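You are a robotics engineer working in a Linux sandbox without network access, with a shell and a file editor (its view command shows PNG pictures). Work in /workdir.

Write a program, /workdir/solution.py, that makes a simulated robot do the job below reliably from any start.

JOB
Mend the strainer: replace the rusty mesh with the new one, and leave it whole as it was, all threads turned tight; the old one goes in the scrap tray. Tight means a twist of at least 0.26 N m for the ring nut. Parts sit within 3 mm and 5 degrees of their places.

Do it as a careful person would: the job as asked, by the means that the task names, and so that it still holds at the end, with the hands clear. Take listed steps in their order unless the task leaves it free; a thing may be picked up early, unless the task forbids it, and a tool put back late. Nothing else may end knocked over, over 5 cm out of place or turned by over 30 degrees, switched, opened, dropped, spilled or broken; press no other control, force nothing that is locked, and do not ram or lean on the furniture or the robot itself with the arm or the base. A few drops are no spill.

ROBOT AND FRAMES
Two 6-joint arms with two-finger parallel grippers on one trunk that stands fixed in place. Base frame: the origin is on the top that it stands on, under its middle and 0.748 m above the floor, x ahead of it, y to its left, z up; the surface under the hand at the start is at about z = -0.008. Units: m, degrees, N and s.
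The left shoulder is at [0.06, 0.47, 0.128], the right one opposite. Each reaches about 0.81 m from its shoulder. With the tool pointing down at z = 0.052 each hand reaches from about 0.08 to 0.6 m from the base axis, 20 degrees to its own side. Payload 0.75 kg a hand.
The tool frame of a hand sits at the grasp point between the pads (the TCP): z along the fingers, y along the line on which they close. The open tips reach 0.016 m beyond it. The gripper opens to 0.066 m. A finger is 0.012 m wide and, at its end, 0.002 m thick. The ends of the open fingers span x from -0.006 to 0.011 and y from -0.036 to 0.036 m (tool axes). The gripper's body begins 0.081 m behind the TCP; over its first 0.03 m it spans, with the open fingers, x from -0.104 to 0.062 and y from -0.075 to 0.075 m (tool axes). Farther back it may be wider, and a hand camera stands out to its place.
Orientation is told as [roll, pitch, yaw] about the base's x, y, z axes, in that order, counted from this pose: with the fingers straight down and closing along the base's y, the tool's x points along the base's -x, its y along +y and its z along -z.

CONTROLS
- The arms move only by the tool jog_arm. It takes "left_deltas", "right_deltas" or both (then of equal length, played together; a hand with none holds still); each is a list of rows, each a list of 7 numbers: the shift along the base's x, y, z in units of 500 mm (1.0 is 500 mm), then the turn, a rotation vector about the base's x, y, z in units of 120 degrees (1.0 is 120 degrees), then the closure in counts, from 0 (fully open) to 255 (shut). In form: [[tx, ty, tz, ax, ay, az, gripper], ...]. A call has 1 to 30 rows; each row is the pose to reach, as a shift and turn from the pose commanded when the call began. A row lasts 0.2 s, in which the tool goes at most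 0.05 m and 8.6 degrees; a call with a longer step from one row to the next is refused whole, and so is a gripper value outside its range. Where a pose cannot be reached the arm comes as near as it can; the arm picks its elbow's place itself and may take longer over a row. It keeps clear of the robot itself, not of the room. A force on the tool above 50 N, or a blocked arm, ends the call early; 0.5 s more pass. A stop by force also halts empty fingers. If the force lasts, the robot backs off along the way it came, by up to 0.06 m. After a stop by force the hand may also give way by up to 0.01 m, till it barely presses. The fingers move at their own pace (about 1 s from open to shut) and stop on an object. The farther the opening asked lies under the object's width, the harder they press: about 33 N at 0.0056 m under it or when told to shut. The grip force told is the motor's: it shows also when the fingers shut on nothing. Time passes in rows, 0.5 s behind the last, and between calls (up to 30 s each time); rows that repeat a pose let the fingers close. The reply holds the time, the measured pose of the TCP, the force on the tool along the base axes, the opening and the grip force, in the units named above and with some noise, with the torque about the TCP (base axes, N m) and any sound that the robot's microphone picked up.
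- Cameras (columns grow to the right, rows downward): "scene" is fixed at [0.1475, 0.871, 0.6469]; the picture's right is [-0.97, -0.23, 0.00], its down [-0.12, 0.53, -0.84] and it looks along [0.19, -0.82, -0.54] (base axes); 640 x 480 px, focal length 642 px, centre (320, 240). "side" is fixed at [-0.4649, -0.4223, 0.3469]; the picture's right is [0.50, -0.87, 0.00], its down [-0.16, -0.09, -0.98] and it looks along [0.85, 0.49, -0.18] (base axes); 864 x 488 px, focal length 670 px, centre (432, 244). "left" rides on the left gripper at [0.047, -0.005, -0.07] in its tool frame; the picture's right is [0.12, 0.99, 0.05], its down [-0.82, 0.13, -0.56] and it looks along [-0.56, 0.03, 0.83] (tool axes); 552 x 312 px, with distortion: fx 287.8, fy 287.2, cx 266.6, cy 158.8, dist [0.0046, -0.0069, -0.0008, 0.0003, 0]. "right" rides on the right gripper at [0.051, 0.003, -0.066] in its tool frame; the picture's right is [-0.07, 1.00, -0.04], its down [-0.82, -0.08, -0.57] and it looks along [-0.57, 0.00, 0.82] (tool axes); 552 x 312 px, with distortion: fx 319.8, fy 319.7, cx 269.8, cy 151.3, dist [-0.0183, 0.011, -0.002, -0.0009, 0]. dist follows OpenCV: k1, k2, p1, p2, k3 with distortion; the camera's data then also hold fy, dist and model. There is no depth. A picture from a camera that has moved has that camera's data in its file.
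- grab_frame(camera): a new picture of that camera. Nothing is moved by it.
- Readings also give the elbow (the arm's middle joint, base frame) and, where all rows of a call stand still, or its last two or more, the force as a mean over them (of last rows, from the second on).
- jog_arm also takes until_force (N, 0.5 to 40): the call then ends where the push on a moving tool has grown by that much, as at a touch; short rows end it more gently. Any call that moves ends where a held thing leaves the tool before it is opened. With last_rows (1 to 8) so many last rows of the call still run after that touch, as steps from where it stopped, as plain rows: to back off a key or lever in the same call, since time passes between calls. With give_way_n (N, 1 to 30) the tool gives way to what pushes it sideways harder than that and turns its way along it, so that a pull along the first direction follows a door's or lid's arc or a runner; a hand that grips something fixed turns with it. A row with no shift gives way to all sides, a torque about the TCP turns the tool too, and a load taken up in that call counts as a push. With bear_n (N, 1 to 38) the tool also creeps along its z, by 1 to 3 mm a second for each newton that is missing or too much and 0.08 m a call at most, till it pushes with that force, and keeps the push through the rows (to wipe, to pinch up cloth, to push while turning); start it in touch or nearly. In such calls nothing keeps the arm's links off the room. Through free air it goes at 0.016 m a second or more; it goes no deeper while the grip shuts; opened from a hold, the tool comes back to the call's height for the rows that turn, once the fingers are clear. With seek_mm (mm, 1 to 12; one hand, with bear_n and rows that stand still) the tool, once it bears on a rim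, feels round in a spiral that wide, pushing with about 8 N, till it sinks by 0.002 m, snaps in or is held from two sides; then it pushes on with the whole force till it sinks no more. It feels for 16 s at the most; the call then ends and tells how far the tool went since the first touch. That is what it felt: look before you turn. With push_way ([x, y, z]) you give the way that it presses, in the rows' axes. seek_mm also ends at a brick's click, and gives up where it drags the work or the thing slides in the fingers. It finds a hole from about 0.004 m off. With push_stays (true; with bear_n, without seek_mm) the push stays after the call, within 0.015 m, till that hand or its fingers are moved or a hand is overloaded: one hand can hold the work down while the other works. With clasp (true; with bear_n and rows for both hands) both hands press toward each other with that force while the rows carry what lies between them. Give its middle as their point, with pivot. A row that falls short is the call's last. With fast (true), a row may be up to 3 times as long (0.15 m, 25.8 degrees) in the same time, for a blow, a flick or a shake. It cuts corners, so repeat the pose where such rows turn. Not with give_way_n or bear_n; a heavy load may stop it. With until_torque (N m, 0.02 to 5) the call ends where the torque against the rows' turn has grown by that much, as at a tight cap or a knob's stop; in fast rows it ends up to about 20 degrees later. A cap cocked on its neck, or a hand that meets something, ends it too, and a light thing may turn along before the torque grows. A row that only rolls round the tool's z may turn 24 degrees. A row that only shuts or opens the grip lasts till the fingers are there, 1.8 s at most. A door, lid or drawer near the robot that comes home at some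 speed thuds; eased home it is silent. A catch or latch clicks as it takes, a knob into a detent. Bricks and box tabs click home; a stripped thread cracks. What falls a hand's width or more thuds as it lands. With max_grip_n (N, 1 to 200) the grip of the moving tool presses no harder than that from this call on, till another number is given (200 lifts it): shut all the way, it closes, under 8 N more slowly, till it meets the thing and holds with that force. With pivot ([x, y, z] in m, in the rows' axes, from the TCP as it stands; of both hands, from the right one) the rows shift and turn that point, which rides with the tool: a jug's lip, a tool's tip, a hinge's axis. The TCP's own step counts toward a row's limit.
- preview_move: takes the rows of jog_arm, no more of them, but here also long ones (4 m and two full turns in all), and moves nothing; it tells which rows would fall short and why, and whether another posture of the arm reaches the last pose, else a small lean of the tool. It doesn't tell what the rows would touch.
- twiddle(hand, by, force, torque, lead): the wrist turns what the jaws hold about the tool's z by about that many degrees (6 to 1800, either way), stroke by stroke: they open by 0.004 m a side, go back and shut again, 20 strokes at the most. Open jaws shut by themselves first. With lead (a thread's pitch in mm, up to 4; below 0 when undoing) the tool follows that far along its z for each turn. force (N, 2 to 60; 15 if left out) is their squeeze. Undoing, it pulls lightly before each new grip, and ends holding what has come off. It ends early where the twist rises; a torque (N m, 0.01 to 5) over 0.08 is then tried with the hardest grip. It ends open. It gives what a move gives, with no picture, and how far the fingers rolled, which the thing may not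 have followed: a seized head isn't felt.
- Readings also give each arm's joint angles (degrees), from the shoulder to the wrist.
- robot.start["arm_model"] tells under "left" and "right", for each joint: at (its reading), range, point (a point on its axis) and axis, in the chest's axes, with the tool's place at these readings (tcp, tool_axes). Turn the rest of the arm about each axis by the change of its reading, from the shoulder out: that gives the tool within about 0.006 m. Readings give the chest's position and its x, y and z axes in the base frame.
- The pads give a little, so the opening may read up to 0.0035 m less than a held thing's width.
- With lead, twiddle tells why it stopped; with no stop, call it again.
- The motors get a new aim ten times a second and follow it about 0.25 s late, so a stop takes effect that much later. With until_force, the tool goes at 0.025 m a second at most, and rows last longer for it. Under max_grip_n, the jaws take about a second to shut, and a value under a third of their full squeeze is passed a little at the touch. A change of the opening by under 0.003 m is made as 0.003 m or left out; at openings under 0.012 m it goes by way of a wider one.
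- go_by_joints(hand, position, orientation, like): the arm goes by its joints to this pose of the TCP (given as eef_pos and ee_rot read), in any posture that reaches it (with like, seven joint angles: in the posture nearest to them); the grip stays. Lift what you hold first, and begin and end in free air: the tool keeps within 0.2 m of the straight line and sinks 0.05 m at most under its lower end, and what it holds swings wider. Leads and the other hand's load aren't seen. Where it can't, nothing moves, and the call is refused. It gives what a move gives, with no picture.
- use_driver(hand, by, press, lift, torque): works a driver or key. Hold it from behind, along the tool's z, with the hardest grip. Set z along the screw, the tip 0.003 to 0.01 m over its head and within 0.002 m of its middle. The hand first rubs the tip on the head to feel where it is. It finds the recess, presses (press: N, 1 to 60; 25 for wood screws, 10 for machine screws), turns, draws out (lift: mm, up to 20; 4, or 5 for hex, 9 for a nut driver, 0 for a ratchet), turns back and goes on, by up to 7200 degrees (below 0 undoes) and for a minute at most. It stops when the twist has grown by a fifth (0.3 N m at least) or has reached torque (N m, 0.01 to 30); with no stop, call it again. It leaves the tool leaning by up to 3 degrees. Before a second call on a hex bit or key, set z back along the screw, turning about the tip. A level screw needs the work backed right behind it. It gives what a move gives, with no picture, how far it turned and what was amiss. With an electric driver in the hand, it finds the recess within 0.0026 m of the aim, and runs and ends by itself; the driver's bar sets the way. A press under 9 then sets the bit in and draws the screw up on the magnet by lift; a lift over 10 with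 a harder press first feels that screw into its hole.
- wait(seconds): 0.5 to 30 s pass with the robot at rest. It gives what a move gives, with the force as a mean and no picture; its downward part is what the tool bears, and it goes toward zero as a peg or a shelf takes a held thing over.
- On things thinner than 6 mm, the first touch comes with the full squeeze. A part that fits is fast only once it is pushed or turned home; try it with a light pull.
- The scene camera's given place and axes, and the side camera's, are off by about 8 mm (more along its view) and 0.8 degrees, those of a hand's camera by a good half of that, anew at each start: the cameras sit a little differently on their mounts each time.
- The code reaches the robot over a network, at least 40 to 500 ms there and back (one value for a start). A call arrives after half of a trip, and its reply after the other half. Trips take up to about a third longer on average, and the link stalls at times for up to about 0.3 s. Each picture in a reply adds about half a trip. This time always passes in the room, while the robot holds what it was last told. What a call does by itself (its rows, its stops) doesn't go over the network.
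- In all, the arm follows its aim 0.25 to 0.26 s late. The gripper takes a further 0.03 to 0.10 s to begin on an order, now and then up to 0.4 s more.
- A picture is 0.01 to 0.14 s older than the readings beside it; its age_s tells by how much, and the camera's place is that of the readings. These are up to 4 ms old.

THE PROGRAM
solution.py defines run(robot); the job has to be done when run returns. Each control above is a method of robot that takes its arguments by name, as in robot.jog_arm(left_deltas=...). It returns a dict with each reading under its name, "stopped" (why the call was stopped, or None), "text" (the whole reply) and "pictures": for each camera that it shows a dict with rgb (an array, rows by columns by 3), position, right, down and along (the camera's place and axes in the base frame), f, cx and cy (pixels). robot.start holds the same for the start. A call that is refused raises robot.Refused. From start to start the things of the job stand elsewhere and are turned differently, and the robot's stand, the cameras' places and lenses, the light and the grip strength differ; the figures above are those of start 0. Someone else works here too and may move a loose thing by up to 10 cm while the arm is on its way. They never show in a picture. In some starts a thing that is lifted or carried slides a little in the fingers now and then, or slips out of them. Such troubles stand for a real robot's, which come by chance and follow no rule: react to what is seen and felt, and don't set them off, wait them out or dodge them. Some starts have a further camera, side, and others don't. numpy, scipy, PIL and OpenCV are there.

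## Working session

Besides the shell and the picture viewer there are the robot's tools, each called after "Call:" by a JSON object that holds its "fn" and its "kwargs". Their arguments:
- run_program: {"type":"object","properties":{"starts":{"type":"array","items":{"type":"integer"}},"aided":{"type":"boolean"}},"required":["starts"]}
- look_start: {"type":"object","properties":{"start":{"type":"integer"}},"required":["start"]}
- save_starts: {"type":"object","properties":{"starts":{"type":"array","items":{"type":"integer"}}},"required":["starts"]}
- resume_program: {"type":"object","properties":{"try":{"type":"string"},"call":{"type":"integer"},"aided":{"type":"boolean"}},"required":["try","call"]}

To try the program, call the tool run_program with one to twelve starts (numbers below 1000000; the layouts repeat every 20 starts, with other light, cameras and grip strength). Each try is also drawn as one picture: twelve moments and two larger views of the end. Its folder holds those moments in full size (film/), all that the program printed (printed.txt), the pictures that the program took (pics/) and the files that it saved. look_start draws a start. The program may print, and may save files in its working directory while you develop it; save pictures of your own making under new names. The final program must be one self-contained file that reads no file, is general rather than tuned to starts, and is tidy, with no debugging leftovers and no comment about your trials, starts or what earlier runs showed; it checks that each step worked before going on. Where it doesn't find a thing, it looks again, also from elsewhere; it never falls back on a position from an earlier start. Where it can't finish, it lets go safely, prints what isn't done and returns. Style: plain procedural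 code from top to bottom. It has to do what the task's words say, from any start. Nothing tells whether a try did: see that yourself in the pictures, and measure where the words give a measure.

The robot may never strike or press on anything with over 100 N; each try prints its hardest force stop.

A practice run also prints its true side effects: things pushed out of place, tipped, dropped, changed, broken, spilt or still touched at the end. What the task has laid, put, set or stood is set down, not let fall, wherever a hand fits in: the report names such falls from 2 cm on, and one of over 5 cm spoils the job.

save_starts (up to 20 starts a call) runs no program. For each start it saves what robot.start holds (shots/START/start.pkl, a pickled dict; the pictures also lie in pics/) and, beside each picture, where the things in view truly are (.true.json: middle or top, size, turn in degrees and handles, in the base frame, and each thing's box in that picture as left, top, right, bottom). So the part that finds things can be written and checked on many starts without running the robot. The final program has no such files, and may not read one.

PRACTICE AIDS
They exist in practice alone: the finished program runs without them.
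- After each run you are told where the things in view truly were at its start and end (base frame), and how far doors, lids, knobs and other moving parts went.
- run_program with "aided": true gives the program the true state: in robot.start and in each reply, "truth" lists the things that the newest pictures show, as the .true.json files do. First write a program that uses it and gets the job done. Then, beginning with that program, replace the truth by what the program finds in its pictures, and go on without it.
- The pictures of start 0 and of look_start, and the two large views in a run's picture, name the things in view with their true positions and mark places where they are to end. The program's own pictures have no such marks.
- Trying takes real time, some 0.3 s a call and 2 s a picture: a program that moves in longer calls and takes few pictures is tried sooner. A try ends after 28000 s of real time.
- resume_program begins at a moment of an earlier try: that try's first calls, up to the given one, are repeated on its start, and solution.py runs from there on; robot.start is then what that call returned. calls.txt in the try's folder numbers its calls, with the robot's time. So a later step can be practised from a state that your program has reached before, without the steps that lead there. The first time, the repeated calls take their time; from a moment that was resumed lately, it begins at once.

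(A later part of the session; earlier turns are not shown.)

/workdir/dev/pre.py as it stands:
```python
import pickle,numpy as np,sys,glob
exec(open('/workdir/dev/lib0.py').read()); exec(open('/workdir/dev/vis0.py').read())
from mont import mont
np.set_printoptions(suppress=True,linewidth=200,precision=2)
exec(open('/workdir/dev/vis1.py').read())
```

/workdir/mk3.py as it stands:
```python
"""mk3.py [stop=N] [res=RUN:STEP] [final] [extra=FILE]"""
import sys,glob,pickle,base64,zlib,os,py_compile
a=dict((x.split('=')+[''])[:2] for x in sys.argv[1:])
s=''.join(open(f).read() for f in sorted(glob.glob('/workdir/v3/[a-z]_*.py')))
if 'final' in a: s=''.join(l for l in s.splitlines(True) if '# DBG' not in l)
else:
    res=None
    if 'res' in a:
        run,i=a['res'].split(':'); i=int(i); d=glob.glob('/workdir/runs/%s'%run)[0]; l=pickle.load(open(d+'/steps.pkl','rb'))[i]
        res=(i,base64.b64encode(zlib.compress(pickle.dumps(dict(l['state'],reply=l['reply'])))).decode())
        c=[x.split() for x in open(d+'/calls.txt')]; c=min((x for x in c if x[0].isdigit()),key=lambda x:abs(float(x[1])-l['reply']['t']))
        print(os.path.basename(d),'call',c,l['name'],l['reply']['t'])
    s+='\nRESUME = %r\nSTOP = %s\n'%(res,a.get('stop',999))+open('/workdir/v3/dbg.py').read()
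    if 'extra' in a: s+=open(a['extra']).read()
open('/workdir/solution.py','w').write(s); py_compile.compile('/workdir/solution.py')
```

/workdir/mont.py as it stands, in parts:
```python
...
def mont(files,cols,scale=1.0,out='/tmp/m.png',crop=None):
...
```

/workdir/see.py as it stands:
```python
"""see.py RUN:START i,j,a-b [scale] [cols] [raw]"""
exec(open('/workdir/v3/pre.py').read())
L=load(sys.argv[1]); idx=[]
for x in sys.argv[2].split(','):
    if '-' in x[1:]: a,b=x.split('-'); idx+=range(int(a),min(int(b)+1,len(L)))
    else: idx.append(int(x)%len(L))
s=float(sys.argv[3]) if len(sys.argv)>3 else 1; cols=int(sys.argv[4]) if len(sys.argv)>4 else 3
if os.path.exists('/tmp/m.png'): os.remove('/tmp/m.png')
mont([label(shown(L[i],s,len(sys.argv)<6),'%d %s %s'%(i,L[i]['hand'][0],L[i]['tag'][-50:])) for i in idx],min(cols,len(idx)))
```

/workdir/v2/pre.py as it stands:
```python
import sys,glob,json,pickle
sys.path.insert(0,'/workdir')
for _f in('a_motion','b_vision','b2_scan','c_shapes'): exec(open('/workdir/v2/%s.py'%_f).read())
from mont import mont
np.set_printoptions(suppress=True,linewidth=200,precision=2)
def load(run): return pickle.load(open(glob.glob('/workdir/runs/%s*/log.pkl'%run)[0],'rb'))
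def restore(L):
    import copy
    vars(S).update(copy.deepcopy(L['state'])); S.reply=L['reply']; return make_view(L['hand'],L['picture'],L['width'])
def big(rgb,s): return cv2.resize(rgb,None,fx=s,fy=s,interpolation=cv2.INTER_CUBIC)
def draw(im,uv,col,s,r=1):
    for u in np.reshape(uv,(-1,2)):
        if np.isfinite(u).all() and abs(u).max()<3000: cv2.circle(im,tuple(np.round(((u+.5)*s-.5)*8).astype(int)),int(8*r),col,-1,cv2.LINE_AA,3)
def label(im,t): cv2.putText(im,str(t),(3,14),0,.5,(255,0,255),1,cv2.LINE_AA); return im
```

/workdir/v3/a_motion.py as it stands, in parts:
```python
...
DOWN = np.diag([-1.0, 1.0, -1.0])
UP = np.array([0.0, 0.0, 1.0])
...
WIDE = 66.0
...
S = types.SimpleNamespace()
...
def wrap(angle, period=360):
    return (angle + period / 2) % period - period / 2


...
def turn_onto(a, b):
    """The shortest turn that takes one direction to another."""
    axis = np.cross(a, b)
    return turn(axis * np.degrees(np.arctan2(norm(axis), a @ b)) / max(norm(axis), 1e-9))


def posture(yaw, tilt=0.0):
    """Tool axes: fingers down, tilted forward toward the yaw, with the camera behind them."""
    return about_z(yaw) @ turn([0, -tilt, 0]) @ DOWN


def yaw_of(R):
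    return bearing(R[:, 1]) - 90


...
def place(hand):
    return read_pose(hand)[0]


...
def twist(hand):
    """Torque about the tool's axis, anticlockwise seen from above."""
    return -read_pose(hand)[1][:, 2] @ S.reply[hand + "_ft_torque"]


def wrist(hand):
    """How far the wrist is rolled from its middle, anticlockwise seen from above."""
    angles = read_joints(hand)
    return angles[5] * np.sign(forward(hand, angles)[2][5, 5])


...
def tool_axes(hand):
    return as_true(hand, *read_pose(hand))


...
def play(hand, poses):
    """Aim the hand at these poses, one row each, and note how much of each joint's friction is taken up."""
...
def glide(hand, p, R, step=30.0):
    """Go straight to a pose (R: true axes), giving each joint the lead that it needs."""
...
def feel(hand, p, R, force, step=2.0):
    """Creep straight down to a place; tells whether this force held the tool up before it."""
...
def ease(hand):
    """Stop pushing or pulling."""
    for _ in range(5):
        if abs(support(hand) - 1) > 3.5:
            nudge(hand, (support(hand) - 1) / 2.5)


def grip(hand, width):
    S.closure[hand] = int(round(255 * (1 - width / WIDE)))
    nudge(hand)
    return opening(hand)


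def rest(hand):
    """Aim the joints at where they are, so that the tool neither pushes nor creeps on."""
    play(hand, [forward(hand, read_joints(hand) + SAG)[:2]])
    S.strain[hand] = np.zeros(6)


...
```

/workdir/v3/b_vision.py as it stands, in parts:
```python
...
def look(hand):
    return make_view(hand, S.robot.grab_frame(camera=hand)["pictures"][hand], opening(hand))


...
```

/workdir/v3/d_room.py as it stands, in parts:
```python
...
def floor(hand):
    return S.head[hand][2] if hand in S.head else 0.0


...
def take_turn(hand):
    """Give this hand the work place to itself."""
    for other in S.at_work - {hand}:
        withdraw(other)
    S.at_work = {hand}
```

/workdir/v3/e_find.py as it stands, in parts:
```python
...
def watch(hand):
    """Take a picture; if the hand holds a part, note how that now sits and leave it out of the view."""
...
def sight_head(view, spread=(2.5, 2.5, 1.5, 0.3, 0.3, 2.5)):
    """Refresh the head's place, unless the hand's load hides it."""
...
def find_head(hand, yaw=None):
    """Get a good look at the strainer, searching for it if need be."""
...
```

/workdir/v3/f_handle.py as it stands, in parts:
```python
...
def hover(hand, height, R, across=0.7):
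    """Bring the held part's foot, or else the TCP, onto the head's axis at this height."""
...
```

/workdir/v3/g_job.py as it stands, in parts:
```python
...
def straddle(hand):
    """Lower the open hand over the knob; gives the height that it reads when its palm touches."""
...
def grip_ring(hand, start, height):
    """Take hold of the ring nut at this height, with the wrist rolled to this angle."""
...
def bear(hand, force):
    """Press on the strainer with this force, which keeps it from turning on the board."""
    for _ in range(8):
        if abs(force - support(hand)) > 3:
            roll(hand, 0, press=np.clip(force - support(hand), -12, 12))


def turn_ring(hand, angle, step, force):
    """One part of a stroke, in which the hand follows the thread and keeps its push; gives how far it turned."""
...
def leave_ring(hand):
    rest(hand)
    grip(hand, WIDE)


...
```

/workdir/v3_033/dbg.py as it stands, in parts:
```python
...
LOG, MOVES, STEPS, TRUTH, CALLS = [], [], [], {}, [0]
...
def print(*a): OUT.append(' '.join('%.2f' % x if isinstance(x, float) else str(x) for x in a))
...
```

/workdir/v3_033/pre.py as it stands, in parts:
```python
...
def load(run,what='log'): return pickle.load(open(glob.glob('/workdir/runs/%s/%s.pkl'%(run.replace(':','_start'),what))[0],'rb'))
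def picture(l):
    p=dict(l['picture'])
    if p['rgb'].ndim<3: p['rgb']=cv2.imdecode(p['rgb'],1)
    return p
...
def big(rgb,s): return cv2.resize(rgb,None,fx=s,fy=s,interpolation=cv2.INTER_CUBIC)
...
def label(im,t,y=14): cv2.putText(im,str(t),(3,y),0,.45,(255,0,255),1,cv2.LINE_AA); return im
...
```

```bash
cd /workdir && for s in 0 1 3 4; do echo "=== $s"; grep 'acted\|^a_\|!!' runs/037_start$s/out.txt | sed 's/\.00//g; s/0\.\([0-9]\)/.\1/g; s/  */ /g; s/knob.*head/head/; s/\. / /g' | cut -c1-60 | paste - -; done; python3 - <<'E'
exec(open('/workdir/v3/pre.py').read())
for s in (0,1,3,4):
    M=load('037:%d'%s,'moves'); on=False
    for m in M:
        if 'a_press' in m['by'] and 'neutral' not in m['by']:
            if not on: print('\n',s,'a_press15' in m['by'],end=': ')
            on=True
            if m['F'][2]>4 or 'creep' not in m['by']: print('%.1f,%.1f,%.1f/%.0f,%.0f,%.0f'%(*(m['p']-m['head']),*m['F']),end=' ')
        else: on=False
E
```

```text
=== 0
 acted ring -160 bowl 0 head -91 [ 0 -1 68 50 145.] [ 0 -1 1	a_lift ring -79 bowl 0 head -91 [ 0 0 68 50 145.] [ 0 0 112 
 acted ring 118 bowl 0 head -91 [ 0 0 68 50 145.] [ 0 0 112 	a_press15 ring -80 bowl 0 head -91 [ -1 0 68 50 145.] [ -1 0
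 acted ring 112 bowl 0 head -91 [ 0 0 68 50 145.] [ 0 0 112 	a_press ring 0 bowl 4 head -128 [ 0 0 68 50 145.] [ 0 0 112 
 acted ring -159 bowl 44 head -128 [ 0 0 68 50 145.] [ 0 0 1	a_turn ring 10 bowl 43 head -128 [ 0 0 68 50 145.] [ 0 0 112
 acted ring -152 bowl 43 head -128 [ 0 -1 68 50 145.] [ 0 -1	a_wiggle ring -80 bowl 44 head -129 [ 0 -1 68 50 145.] [ 0 -
 acted ring 119 bowl 44 head -129 [ -1 0 68 50 145.] [ -1 0 	a_grip ring -80 bowl 44 head -130 [ -1 -1 68 50 145.] [ -1 -
 acted ring 119 bowl 43 head -130 [ 0 0 68 50 145.] [ 0 0 11	a_press ring -9 bowl 44 head -171 [ 0 0 68 50 145.] [ 0 0 11
 acted ring -169 bowl 44 head -171 [ 0 0 68 50 145.] [ 0 0 1	a_none ring 11 bowl 44 head -171 [ 0 0 68 50 145.] [ 0 0 112
=== 1
 acted ring -161 bowl -1 head -93 [ -1 1 67 50 145.] [ -1 1 	a_press15 ring -80 bowl 0 head -94 [ -1 0 67 50 145.] [ -1 0
 acted ring 119 bowl 0 head -94 [ 0 0 67 50 145.] [ 0 0 111 	a_grip ring -82 bowl 0 head -94 [ 0 1 67 50 145.] [ 0 1 111 
 acted ring 118 bowl 40 head -94 [ -1 0 67 50 145.] [ -1 0 1	a_turn ring -80 bowl 39 head -94 [ -1 -1 67 50 145.] [ -1 -1
 acted ring 119 bowl 39 head -94 [ 0 1 67 50 145.] [ 0 1 111	a_press ring -79 bowl 39 head -94 [ 0 1 67 50 145.] [ 0 1 11
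 acted ring 119 bowl 38 head -93 [ 0 0 67 50 145.] [ 0 0 111	a_lift ring -80 bowl 39 head -96 [ 1 0 67 50 145.] [ 1 0 111
 acted ring 118 bowl 39 head -96 [ 0 0 67 50 145.] [ 0 0 111	a_press ring -21 bowl 39 head -122 [ -1 0 67 50 145.] [ -1 0
 acted ring 178 bowl 39 head -122 [ 1 0 67 50 145.] [ 1 0 11	a_wiggle ring -80 bowl 39 head -123 [ 1 0 67 50 145.] [ 1 0 
 acted ring 120 bowl 39 head -123 [ 1 0 67 50 145.] [ 1 0 11	a_none ring -79 bowl 39 head -124 [ 1 0 67 50 145.] [ 1 0 11
=== 3
 acted ring -162 bowl -1 head -90 [ 0 0 68 50 145.] [ 0 0 11	a_press15 ring 0 bowl -1 head -91 [ 1 0 68 50 145.] [ 1 0 11
 acted ring -160 bowl -1 head -91 [ -1 0 68 50 145.] [ -1 0 	a_grip ring -80 bowl -1 head -92 [ -1 -1 68 50 145.] [ -1 -1
 acted ring 118 bowl 39 head -92 [ 0 -1 68 50 145.] [ 0 -1 1	a_turn ring -80 bowl 39 head -96 [ -1 0 68 50 145.] [ -1 0 1
 acted ring 119 bowl 38 head -96 [ 0 0 68 50 145.] [ 0 0 111	a_press ring -22 bowl 38 head -124 [ 0 0 68 50 145.] [ 0 0 1
 acted ring 178 bowl 38 head -124 [ 0 0 68 50 145.] [ 0 0 11	a_lift ring -80 bowl 38 head -125 [ -1 0 68 50 145.] [ -1 0 
 acted ring 119 bowl 37 head -125 [ 0 0 68 50 145.] [ 0 0 11	a_press ring 0 bowl 38 head -171 [ 0 0 68 50 145.] [ 0 0 111
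 acted ring -162 bowl 36 head -170 [ -1 0 68 50 145.] [ -1 0	a_wiggle ring -79 bowl 37 head -172 [ -1 0 68 50 145.] [ -1 
 acted ring 120 bowl 37 head -172 [ -1 0 68 50 145.] [ -1 0 	a_none ring -80 bowl 37 head -176 [ 0 0 68 50 145.] [ 0 0 11
=== 4
 acted ring -161 bowl -1 head -104 [ 0 0 68 50 145.] [ 0 0 1	a_lift ring -81 bowl -1 head -104 [ 0 -1 68 50 145.] [ 0 -1 
 acted ring 118 bowl -1 head -104 [ 0 1 68 50 145.] [ 0 1 11	a_press15 ring -80 bowl -1 head -104 [ -1 1 68 50 145.] [ -1
 acted ring 119 bowl -1 head -103 [ 0 0 68 50 145.] [ 0 0 11	a_press ring -80 bowl -1 head -103 [ 0 0 68 50 145.] [ 0 0 1
 acted ring 119 bowl 38 head -103 [ 0 1 68 50 145.] [ 0 1 11	a_turn ring -80 bowl 38 head -104 [ 0 0 68 50 145.] [ 0 0 11
 acted ring 119 bowl 38 head -104 [ -1 0 68 50 145.] [ -1 0 	a_wiggle ring -81 bowl 38 head -103 [ -1 0 68 50 145.] [ -1 
 acted ring 118 bowl 38 head -102 [ 0 0 68 50 145.] [ 0 0 11	a_grip ring -81 bowl 38 head -102 [ 0 0 68 50 145.] [ 0 0 11
 acted ring 118 bowl 37 head -102 [ 0 0 68 50 145.] [ 0 0 11	a_press ring -21 bowl 38 head -134 [ 0 0 68 50 145.] [ 0 0 1
 acted ring 179 bowl 37 head -133 [ 0 0 68 50 145.] [ 0 0 11	a_none ring -80 bowl 38 head -134 [ 0 0 68 50 145.] [ 0 0 11

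 0 True: 0.1,-1.5,76.2/2,-3,11 0.1,-1.6,76.1/2,-2,12 0.2,-1.6,76.1/1,-2,14 0.2,-1.7,76.1/1,-2,14 0.2,-1.7,76.0/3,-2,15 0.3,-1.9,76.0/2,-3,17 0.3,-2.0,76.0/2,-3,16 -0.0,-1.3,76.0/2,-2,6 -0.3,-0.3,76.1/-0,0,8 -1.0,1.1,76.5/-1,1,6 -1.8,2.4,77.1/-1,2,1 -2.5,2.8,86.8/-0,-0,-2 
 0 False: 0.2,-0.9,77.1/-1,1,6 0.8,-3.0,76.9/-1,2,20 1.4,-4.0,77.2/-1,4,24 1.8,-4.5,77.2/-1,4,28 2.0,-4.9,77.2/-2,4,30 2.3,-5.4,77.2/-2,5,32 2.4,-5.5,77.0/-2,6,32 2.7,-6.0,77.1/-3,6,38 2.7,-6.8,77.3/-2,8,40 2.9,-7.1,77.2/-2,8,36 1.9,-4.6,77.1/-2,0,20 1.0,-2.4,77.2/-0,0,12 0.7,-1.3,77.0/-3,0,8 0.1,-0.7,77.1/-2,0,6 -0.1,-0.3,77.4/-2,2,4 -0.7,-0.1,86.1/0,1,-2 
 0 False: 0.2,-0.5,76.0/3,-3,11 0.3,-1.2,76.0/1,-1,14 0.9,-2.0,75.9/2,-0,19 1.7,-3.4,76.3/0,3,25 2.1,-4.3,76.3/1,4,30 2.4,-4.8,76.3/1,6,32 2.6,-5.1,76.3/-1,7,35 2.6,-5.6,76.2/-1,5,37 2.7,-6.1,76.3/-2,7,35 2.5,-6.1,76.2/-2,8,35 2.6,-6.7,76.7/-4,8,39 2.4,-6.8,76.6/-2,9,38 2.2,-7.0,76.6/-3,9,35 2.2,-7.4,76.7/-4,11,42 2.0,-7.8,76.7/-6,12,43 0.8,-5.5,76.2/-2,6,22 -0.6,-3.0,75.8/-2,2,15 -1.0,-2.2,76.0/-2,3,11 -1.7,-0.9,75.8/-2,1,6 -1.9,-0.6,75.9/-2,2,5 -2.2,0.4,83.0/1,0,-3 
 1 True: 1.2,-0.9,76.7/0,-2,12 1.2,-1.0,76.7/2,0,12 1.2,-1.1,76.7/0,0,14 1.3,-1.3,76.7/0,2,16 1.3,-1.4,76.7/0,2,17 1.2,-1.1,76.7/0,-2,8 0.4,0.7,77.1/0,0,4 0.7,0.4,87.8/-1,0,-2 
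 1 False: 0.0,-0.7,77.7/-1,1,7 0.6,-2.5,77.7/-2,5,23 1.3,-3.6,78.0/-3,6,30 1.7,-4.4,78.0/-3,8,32 1.9,-4.6,78.0/-3,7,36 2.2,-5.3,78.3/-4,9,40 2.2,-5.4,78.2/-2,9,38 1.2,-2.5,77.7/0,1,13 0.5,-0.8,77.7/-1,0,6 0.2,-0.1,77.7/-1,0,2 0.6,0.1,88.2/0,0,-2 
 1 False: 0.7,-0.4,78.1/-0,3,12 1.6,-1.4,78.3/-0,4,20 2.0,-3.0,78.5/-2,6,28 2.5,-4.0,78.8/-2,8,33 2.5,-4.0,78.7/-2,8,34 2.6,-4.5,78.8/-2,8,36 2.7,-5.2,78.9/-4,10,40 2.7,-5.6,78.9/-2,9,38 1.4,-2.9,78.5/0,1,14 0.5,-1.5,78.3/0,0,7 0.1,-0.5,78.1/-1,2,3 0.3,-1.3,88.5/-0,-1,-2 
 3 True: 0.1,-0.2,76.9/0,1,8 0.4,-0.8,76.6/0,1,18 0.4,-0.9,76.6/-1,2,17 -0.3,-0.0,77.1/-1,3,2 0.1,-0.5,86.3/0,-3,-1 
 3 False: 0.4,-1.2,77.0/-1,0,14 1.0,-2.3,77.3/-2,2,20 1.4,-3.4,77.5/-2,3,23 2.0,-4.7,77.7/-3,4,27 2.4,-5.5,77.4/-1,4,32 2.6,-5.8,77.4/-2,4,33 2.9,-6.1,77.6/-1,5,35 3.0,-6.3,77.6/-4,7,33 3.4,-6.8,77.7/-3,7,40 3.6,-7.1,77.7/-2,6,37 1.5,-3.8,77.4/-1,1,16 1.2,-2.8,77.5/-1,1,11 0.8,-1.2,77.4/-1,1,4 0.5,-0.8,86.7/-2,3,-0 
 3 False: 0.2,-1.1,77.0/-0,-0,7 0.3,-1.9,77.0/-2,2,20 0.6,-3.3,77.1/-4,4,26 1.5,-4.2,77.2/-2,5,26 1.6,-4.9,77.4/-3,6,33 1.9,-5.3,77.4/-2,6,33 2.3,-5.9,77.3/-2,6,36 2.5,-6.3,77.4/-2,6,39 2.8,-6.6,77.7/-4,6,39 3.1,-7.1,77.7/-3,6,42 3.3,-7.3,77.4/-2,4,40 1.6,-4.6,77.2/-1,-0,18 1.2,-3.1,77.3/-0,-1,10 0.4,-1.4,77.3/0,-0,8 -0.1,-0.3,77.7/-1,2,4 0.3,-0.1,86.3/0,-1,-2 
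 4 True: -0.1,-0.7,77.3/-1,-1,6 0.1,-1.9,77.0/0,-2,12 0.2,-2.0,77.0/1,-1,13 0.2,-1.9,76.9/0,-2,14 0.3,-2.0,76.8/0,-2,15 0.3,-2.1,76.8/-0,0,15 0.4,-2.4,76.8/1,1,18 0.6,-2.5,77.0/-0,0,17 0.0,-1.3,77.0/-2,1,5 -0.2,-0.8,77.1/-0,2,5 -0.4,0.0,77.2/-1,2,4 -0.3,0.2,85.5/0,-1,-2 
 4 False: -0.2,-1.0,77.1/0,-0,12 0.2,-2.4,76.9/-0,-0,17 0.9,-3.1,77.3/-0,1,20 1.2,-4.0,77.3/-1,2,24 1.7,-5.3,77.4/-1,3,28 2.0,-5.8,77.5/-0,2,31 2.5,-6.6,77.5/-1,3,34 2.7,-7.0,77.6/-1,1,35 2.7,-7.4,77.8/-1,4,38 2.8,-7.6,77.8/-1,5,38 3.0,-8.0,77.9/-3,6,41 3.1,-8.1,77.9/-2,6,39 1.7,-4.8,77.5/-1,2,18 0.7,-3.0,77.5/0,-0,14 0.5,-2.1,77.3/-1,1,9 0.3,-1.2,77.1/-1,1,8 -0.1,-0.2,77.5/-1,-0,5 0.4,-1.4,90.7/-0,2,-2 
 4 False: 0.4,0.2,77.5/2,-4,12 0.4,-0.5,77.3/2,-2,17 0.8,-1.1,77.3/1,-0,20 1.2,-2.0,77.3/-0,3,26 1.4,-3.1,77.5/-1,3,30 1.7,-3.6,77.6/0,2,32 2.0,-3.9,77.4/-0,3,34 2.1,-4.2,77.4/-0,1,35 2.2,-4.7,77.7/0,3,37 2.2,-5.0,77.7/-0,4,37 2.4,-5.4,77.9/-1,4,41 2.4,-5.7,77.9/-0,3,39 0.5,-1.9,77.6/-0,2,18 0.3,-1.4,77.4/0,-1,13 -0.1,-0.7,77.3/0,-3,13 -1.2,1.1,77.9/1,-1,7 -1.8,2.4,78.3/-1,0,3 -2.0,2.3,87.5/-1,1,-2 
```

```bash
cd /workdir && python3 - <<'E'
exec(open('/workdir/v3/pre.py').read())
ims=[]
for r in ('037:0','037:3'):
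    L=load(r); js=[j for j,l in enumerate(L) if l['tag'].endswith('tr')]
    print(js)
    for j in (js[5],js[10]):
        im=picture(L[j])['rgb']; ims.append(label(big(im[60:312,130:430],3),'%s %d'%(r,j)))
mont(ims,2)
E
```

```text
[14, 19, 22, 27, 30, 38, 41, 46, 49, 54, 57, 62, 65, 70, 73, 76, 79]
[14, 19, 22, 27, 30, 35, 38, 43, 46, 51, 54, 59, 62, 67, 70, 73, 76]
```

View /tmp/m.png

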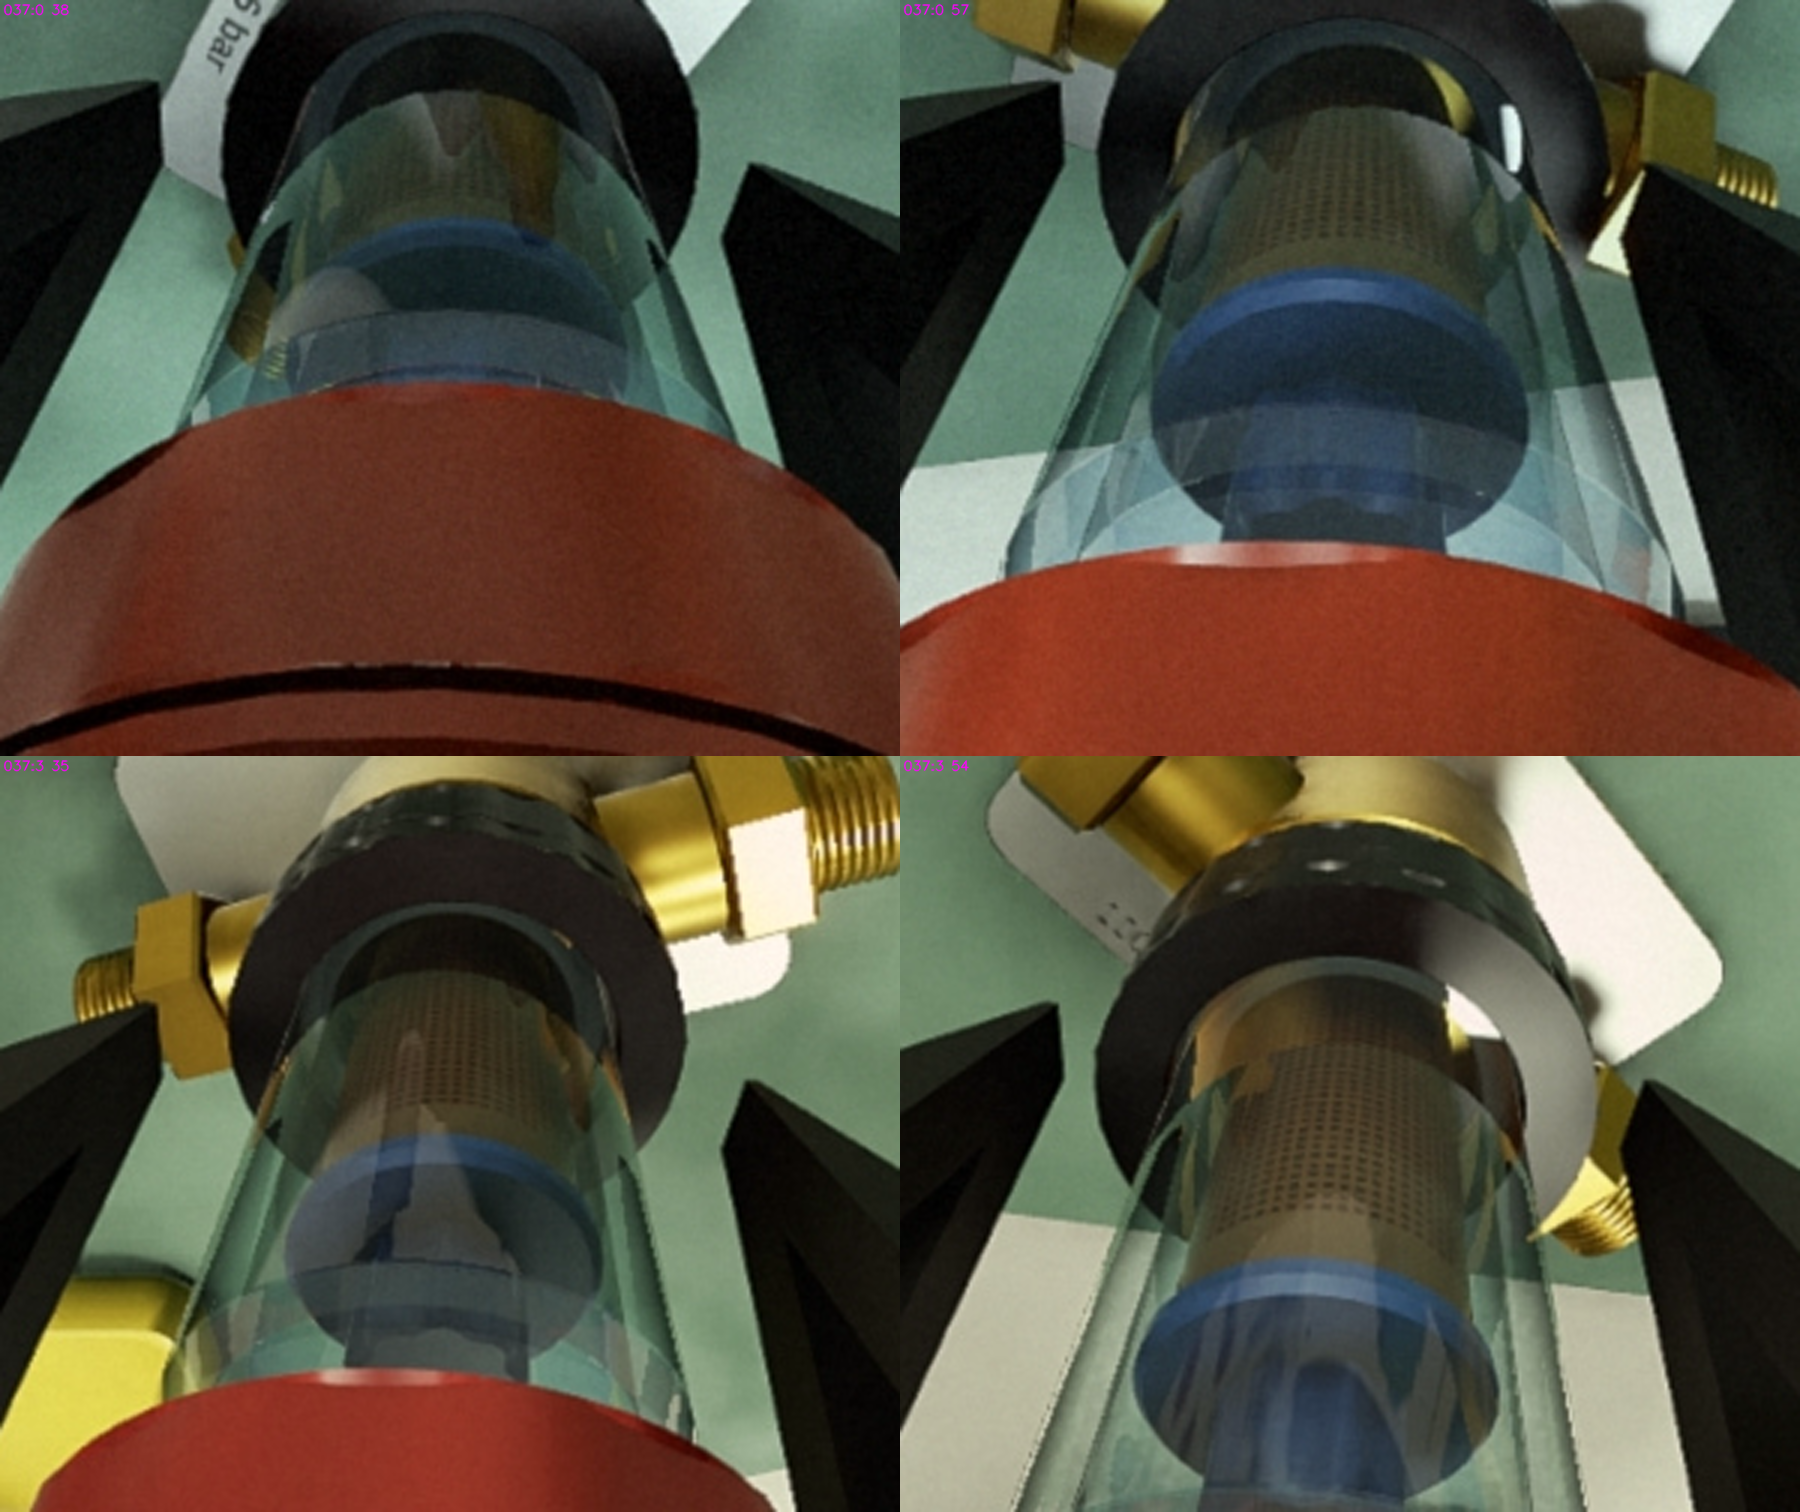

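```bash
cd /workdir && cat > xp/seat3.py <<'E'

def obs(tag):
    look('right'); LOG[-1]['note']=tag; LOG[-1]['F']=S.reply['left_contact_force']
def tr(tag):
    obs(tag); g=lambda n: TRUTH[n]; h=g('strainer head'); a=wrap(g('ring nut')['yaw']-h['yaw'])
    print(tag, 'L',len(LOG)-1,'ring', a, 'bowl', wrap(g('strainer bowl')['yaw']-h['yaw']), 'head', h['yaw'], np.round((np.array(g('strainer bowl')['centre'])-h['centre'])*1000))
    return a
def test(hand,palm,a):
    grip_ring(hand,W[0],palm+3.6); bear(hand,10); rec=[]
    if a>40: a+=turn_ring(hand,30-a,10,10)
    n=0
    while a>-45 and n<9 and twist(hand)<.5:
        a+=turn_ring(hand,-2,15,12); n+=twist(hand)>.17
        if twist(hand)>.15: rec.append('%.0f:%.2f'%(a,twist(hand)))
    rec.append('|'); obs('end')
    while a<25:
        a+=turn_ring(hand,3,15,12)
        if twist(hand)<-.15: rec.append('%.0f:%.2f'%(a,twist(hand)))
    turn_ring(hand,60-a,10,8)
    leave_ring(hand); print('  test',*rec)
W=[0]
def neutral(hand,h):
    R=posture(-90); glide(hand,np.r_[place(hand)[:2],floor(hand)+92],posture(yaw_of(tool_axes(hand)))); glide(hand,np.r_[place(hand)[:2],floor(hand)+92],R)
    sight_head(watch(hand), (3, 3, 1.5, 0.5, 0.5, 6)); hover(hand,h,R,.7); W[0]=wrist(hand); return R
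def a_shove(hand):
    neutral(hand,93); grip(hand,0); p,Q=S.aim[hand]; play(hand,[(p+[3*RG.choice([-1,1]),0,0],Q)]*2); obs('shoved'); grip(hand,WIDE)
def a_press(hand,f):
    R=neutral(hand,83); obs('before'); feel(hand,S.head[hand]+60*UP,R,4,1.5); obs('touch')
    for g in range(10,f+1,10): bear(hand,g); obs('press')
    bear(hand,10); obs('press'); bear(hand,2); obs('press'); glide(hand,place(hand)+10*UP,R)
def a_feel(hand,f):
    R=neutral(hand,83); obs('before')
    for g in range(10,f+1,10): feel(hand,S.head[hand]+60*UP,R,g); obs('press')
    ease(hand); obs('press'); glide(hand,place(hand)+10*UP,R)
RG=np.random.default_rng(0)
def open_up():
    hand=S.worker; take_turn(hand); find_head(hand)
    facing=turn_onto(-UP,np.array([0,1.,0]))@DOWN; p=S.head['right']+[-14,-150,135]
    glide('right',p+[0,-60,100],facing); glide('right',p+[0,-40,0],facing); glide('right',p,facing); rest('right'); tr('virgin')
    palm=straddle(hand); neutral(hand,85); a=tr('start'); test(hand,palm,a)
    for act,f in ((a_press,40),(a_feel,40),(a_press,20),(a_feel,30),(a_press,30),(a_feel,20)):
        tr('tested'); a_shove(hand); act(hand,f); a=tr('%s %d'%(act.__name__,f)); test(hand,palm,a)
    raise SystemError
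E
python3 mk3.py extra=xp/seat3.py
```

```text
(no output)
```

Call:
{"fn": "run_program", "kwargs": {"starts": [0,1,3], "aided": true}}

```text
start 0: the program ran to its end; ended at 968 s after 829 calls; force stops 0; side effects: none; picture: runs/038_start0/film.png
truly, at the start (base frame, m): new mesh middle [0.179, -0.057, 0.028], turned 170.0 degrees; swirl plug middle [0.251, 0.028, 0.104], turned -91.0 degrees; strainer bowl middle [0.251, 0.028, 0.098], turned -91.0 degrees; ring nut middle [0.251, 0.028, 0.057], turned -91.0 degrees; drain knob middle [0.251, 0.028, 0.142], turned -91.0 degrees; rusty mesh middle [0.251, 0.028, 0.074], turned -91.0 degrees; scrap top [0.351, -0.157, 0.004], turned 83.0 degrees; strainer head middle [0.251, 0.028, 0.03], turned -91.0 degrees; strainer board middle [0.312, 0.033, -0.004], turned -95.0 degrees; scrap tray middle [0.351, -0.157, 0.011], turned 83.0 degrees; teal t-shirt middle [0.581, -0.168, 0.024], its own corners (two of the hem, then the upper outer ends) [[0.66, -0.171, -0.006], [0.587, -0.172, -0.006], [0.541, -0.065, -0.007], [0.628, -0.249, -0.007]], the middle of its top edge [0.499, -0.137, -0.003], 20% lying open; strainer leaflet middle [0.627, 0.222, 0.125], turned -100.0 degrees
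truly, at the end (base frame, m): new mesh middle [0.179, -0.057, 0.028], turned 170.0 degrees; swirl plug middle [0.253, 0.028, 0.104], turned -91.0 degrees; strainer bowl middle [0.252, 0.028, 0.098], turned -92.0 degrees; ring nut middle [0.253, 0.028, 0.057], turned -33.0 degrees; drain knob middle [0.252, 0.028, 0.142], turned -91.0 degrees; rusty mesh middle [0.253, 0.028, 0.074], turned -91.0 degrees; scrap top [0.351, -0.157, 0.004], turned 83.0 degrees; strainer head middle [0.253, 0.028, 0.03], turned -91.0 degrees; strainer board middle [0.313, 0.033, -0.004], turned -95.0 degrees; scrap tray middle [0.351, -0.157, 0.011], turned 83.0 degrees; teal t-shirt middle [0.581, -0.168, 0.024], its own corners (two of the hem, then the upper outer ends) [[0.66, -0.171, -0.006], [0.587, -0.172, -0.006], [0.541, -0.065, -0.007], [0.628, -0.249, -0.007]], the middle of its top edge [0.499, -0.137, -0.003], 20% lying open; strainer leaflet middle [0.627, 0.222, 0.125], turned -100.0 degrees; folded teal t-shirt middle [0.517, -0.446, 0.028], turned 85.0 degrees; folded teal t-shirt middle [0.516, -0.441, 0.006], turned 84.0 degrees; linen tray middle [0.517, -0.443, -0.002], turned 85.0 degrees
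END Traceback (most recent call last):
  File "solution.py", line 1708, in run
    try: _run(robot)
         ~~~~^^^^^^^
  File "solution.py", line 1650, in run
    if stuck or not attempt(step, *arguments):
                    ~~~~~~~^^^^^^^^^^^^^^^^^^
  File "solution.py", line 1698, in attempt
   steps 2 t 967.4 L 119 M 710

start 1: the program ran to its end; ended at 1118 s after 799 calls; force stops 0; side effects: none; picture: runs/038_start1/film.png
truly, at the start (base frame, m): new mesh middle [0.253, -0.095, 0.035], turned 156.0 degrees; swirl plug middle [0.211, 0.106, 0.112], turned -94.0 degrees; strainer bowl middle [0.211, 0.106, 0.105], turned -94.0 degrees; ring nut middle [0.211, 0.106, 0.064], turned -94.0 degrees; drain knob middle [0.211, 0.106, 0.149], turned -94.0 degrees; rusty mesh middle [0.211, 0.106, 0.081], turned -94.0 degrees; scrap top [0.361, -0.063, 0.012], turned 101.0 degrees; scrap tray middle [0.361, -0.063, 0.019], turned 101.0 degrees; strainer leaflet middle [0.529, 0.331, 0.132], turned -85.0 degrees; strainer head middle [0.211, 0.106, 0.038], turned -94.0 degrees; strainer board middle [0.282, 0.099, 0.004], turned -79.0 degrees; teal t-shirt middle [0.598, -0.015, 0.032], its own corners (two of the hem, then the upper outer ends) [[0.674, 0.005, 0.001], [0.605, -0.017, 0.001], [0.53, 0.072, 0.001], [0.667, -0.08, 0.001]], the middle of its top edge [0.511, -0.009, 0.005], 20% lying open
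truly, at the end (base frame, m): new mesh middle [0.254, -0.094, 0.035], turned 156.0 degrees; swirl plug middle [0.214, 0.11, 0.112], turned -93.0 degrees; strainer bowl middle [0.214, 0.111, 0.105], turned -95.0 degrees; ring nut middle [0.214, 0.11, 0.065], turned -34.0 degrees; drain knob middle [0.214, 0.111, 0.149], turned -94.0 degrees; rusty mesh middle [0.214, 0.11, 0.081], turned -93.0 degrees; strainer head middle [0.214, 0.11, 0.038], turned -94.0 degrees; strainer board middle [0.283, 0.1, 0.004], turned -79.0 degrees; scrap tray middle [0.361, -0.063, 0.019], turned 101.0 degrees; sock airer board middle [0.194, 0.082, -0.254], turned -79.0 degrees; strainer leaflet middle [0.529, 0.331, 0.132], turned -85.0 degrees; teal t-shirt middle [0.598, -0.015, 0.032], its own corners (two of the hem, then the upper outer ends) [[0.674, 0.005, 0.001], [0.605, -0.017, 0.001], [0.53, 0.072, 0.001], [0.667, -0.08, 0.001]], the middle of its top edge [0.511, -0.009, 0.005], 20% lying open; sock airer arm middle [0.162, 0.393, -0.245], turned -79.0 degrees; sock airer arm middle [0.103, 0.381, -0.245], turned -79.0 degrees; sock airer arm middle [0.221, 0.405, -0.245], turned -79.0 degrees
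END Traceback (most recent call last):
  File "solution.py", line 1708, in run
    try: _run(robot)
         ~~~~^^^^^^^
  File "solution.py", line 1650, in run
    if stuck or not attempt(step, *arguments):
                    ~~~~~~~^^^^^^^^^^^^^^^^^^
  File "solution.py", line 1698, in attempt
   steps 2 t 1118.0 L 121 M 678

start 3: the program ran to its end; ended at 854 s after 804 calls; force stops 0; side effects: none; picture: runs/038_start3/film.png
truly, at the start (base frame, m): new mesh middle [0.17, 0.067, 0.029], turned 51.0 degrees; swirl plug middle [0.259, 0.061, 0.105], turned -91.0 degrees; strainer bowl middle [0.259, 0.061, 0.099], turned -91.0 degrees; ring nut middle [0.259, 0.061, 0.057], turned -91.0 degrees; drain knob middle [0.259, 0.061, 0.142], turned -91.0 degrees; rusty mesh middle [0.259, 0.061, 0.075], turned -91.0 degrees; scrap top [0.374, -0.094, 0.005], turned -16.0 degrees; strainer head middle [0.259, 0.061, 0.031], turned -91.0 degrees; scrap tray middle [0.374, -0.094, 0.012], turned -16.0 degrees; strainer board middle [0.316, 0.061, -0.003], turned -85.0 degrees; strainer leaflet middle [0.59, 0.322, 0.126], turned -78.0 degrees; teal t-shirt middle [0.617, -0.088, 0.025], its own corners (two of the hem, then the upper outer ends) [[0.696, -0.076, -0.006], [0.625, -0.091, -0.006], [0.56, 0.006, -0.006], [0.679, -0.16, -0.006]], the middle of its top edge [0.532, -0.072, -0.002], 20% lying open
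truly, at the end (base frame, m): new mesh middle [0.169, 0.069, 0.029], turned 51.0 degrees; swirl plug middle [0.258, 0.068, 0.105], turned -91.0 degrees; strainer bowl middle [0.258, 0.068, 0.099], turned -92.0 degrees; ring nut middle [0.258, 0.068, 0.058], turned -29.0 degrees; drain knob middle [0.258, 0.068, 0.142], turned -92.0 degrees; rusty mesh middle [0.258, 0.068, 0.075], turned -91.0 degrees; scrap top [0.373, -0.092, 0.005], turned -16.0 degrees; strainer head middle [0.258, 0.068, 0.031], turned -91.0 degrees; strainer board middle [0.316, 0.063, -0.003], turned -85.0 degrees; scrap tray middle [0.373, -0.092, 0.012], turned -16.0 degrees; teal t-shirt middle [0.617, -0.088, 0.025], its own corners (two of the hem, then the upper outer ends) [[0.696, -0.076, -0.006], [0.625, -0.091, -0.006], [0.56, 0.006, -0.006], [0.679, -0.16, -0.006]], the middle of its top edge [0.532, -0.072, -0.002], 20% lying open; strainer leaflet middle [0.59, 0.322, 0.126], turned -78.0 degrees
END Traceback (most recent call last):
  File "solution.py", line 1708, in run
    try: _run(robot)
         ~~~~^^^^^^^
  File "solution.py", line 1650, in run
    if stuck or not attempt(step, *arguments):
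                    ~~~~~~~^^^^^^^^^^^^^^^^^^
  File "solution.py", line 1698, in attempt
   steps 2 t 854.2 L 119 M 685
```

```bash
cd /workdir && for s in 0 1 3; do echo "=== $s"; grep -v '^grip\|^skew\|^   \|^END\|File\|^tested\|^#\|^palm' runs/038_start$s/out.txt | sed 's/\.00//g; s/0\.\([0-9]\)/.\1/g; s/  */ /g' | cut -c1-200; done; python3 see.py 038:0 10,18,22,30 1.5 2 raw
```

```text
=== 0
virgin L 10 ring 0 bowl 0 head -91 [ 0. 0. 68.]
start L 18 ring 0 bowl 0 head -91 [ 0. -1. 68.]
 test -0:.40 -1:.61 |
a_press 40 L 37 ring 61 bowl 0 head -91 [ 1. 0. 68.]
 test |
a_feel 40 L 53 ring 61 bowl 0 head -91 [ 1. 0. 68.]
 test |
a_press 20 L 69 ring 60 bowl -1 head -91 [ 1. 0. 68.]
 test |
a_feel 30 L 84 ring 60 bowl 0 head -91 [-1. 1. 68.]
 test |
a_press 30 L 101 ring 60 bowl -1 head -91 [-1. 0. 68.]
 test |
a_feel 20 L 115 ring 60 bowl -1 head -91 [-1. 1. 68.]
 test |
SystemError

=== 1
virgin L 12 ring 0 bowl 0 head -94 [ 0. 0. 67.]
start L 20 ring 0 bowl 0 head -94 [ 0. 0. 67.]
 test -0:.39 -1:.62 | 0:-.33 3:-.35 6:-.36
a_press 40 L 38 ring 61 bowl 0 head -94 [ 1. 0. 67.]
 test |
a_feel 40 L 54 ring 61 bowl 0 head -94 [ 0. 1. 67.]
 test |
a_press 20 L 70 ring 60 bowl 0 head -94 [ 1. 1. 67.]
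 test |
a_feel 30 L 85 ring 59 bowl 0 head -94 [ 1. 1. 67.]
 test |
a_press 30 L 102 ring 58 bowl 0 head -94 [ 0. 1. 67.]
 test |
a_feel 20 L 116 ring 60 bowl -1 head -94 [ 0. 1. 67.]
 test |
SystemError

=== 3
virgin L 10 ring 0 bowl 0 head -91 [ 0. 0. 68.]
start L 18 ring 0 bowl 0 head -91 [ 1. 0. 68.]
 test -0:.40 -0:.89 | 1:-.29 4:-.31
a_press 40 L 36 ring 61 bowl 0 head -91 [ 0. 0. 68.]
 test | -32:-.28 -30:-.29
a_feel 40 L 53 ring 60 bowl -1 head -90 [-1. 0. 68.]
 test -42:.42 -42:.89 |
a_press 20 L 69 ring 61 bowl 0 head -91 [ 0. 1. 68.]
 test -41:.61 |
a_feel 30 L 84 ring 60 bowl 0 head -91 [-1. 1. 68.]
 test -41:.53 |
a_press 30 L 101 ring 60 bowl 0 head -91 [-1. 1. 68.]
 test -41:.63 |
a_feel 20 L 115 ring 59 bowl -1 head -90 [ 0. 1. 68.]
 test -42:.30 -42:.93 |
SystemError
```

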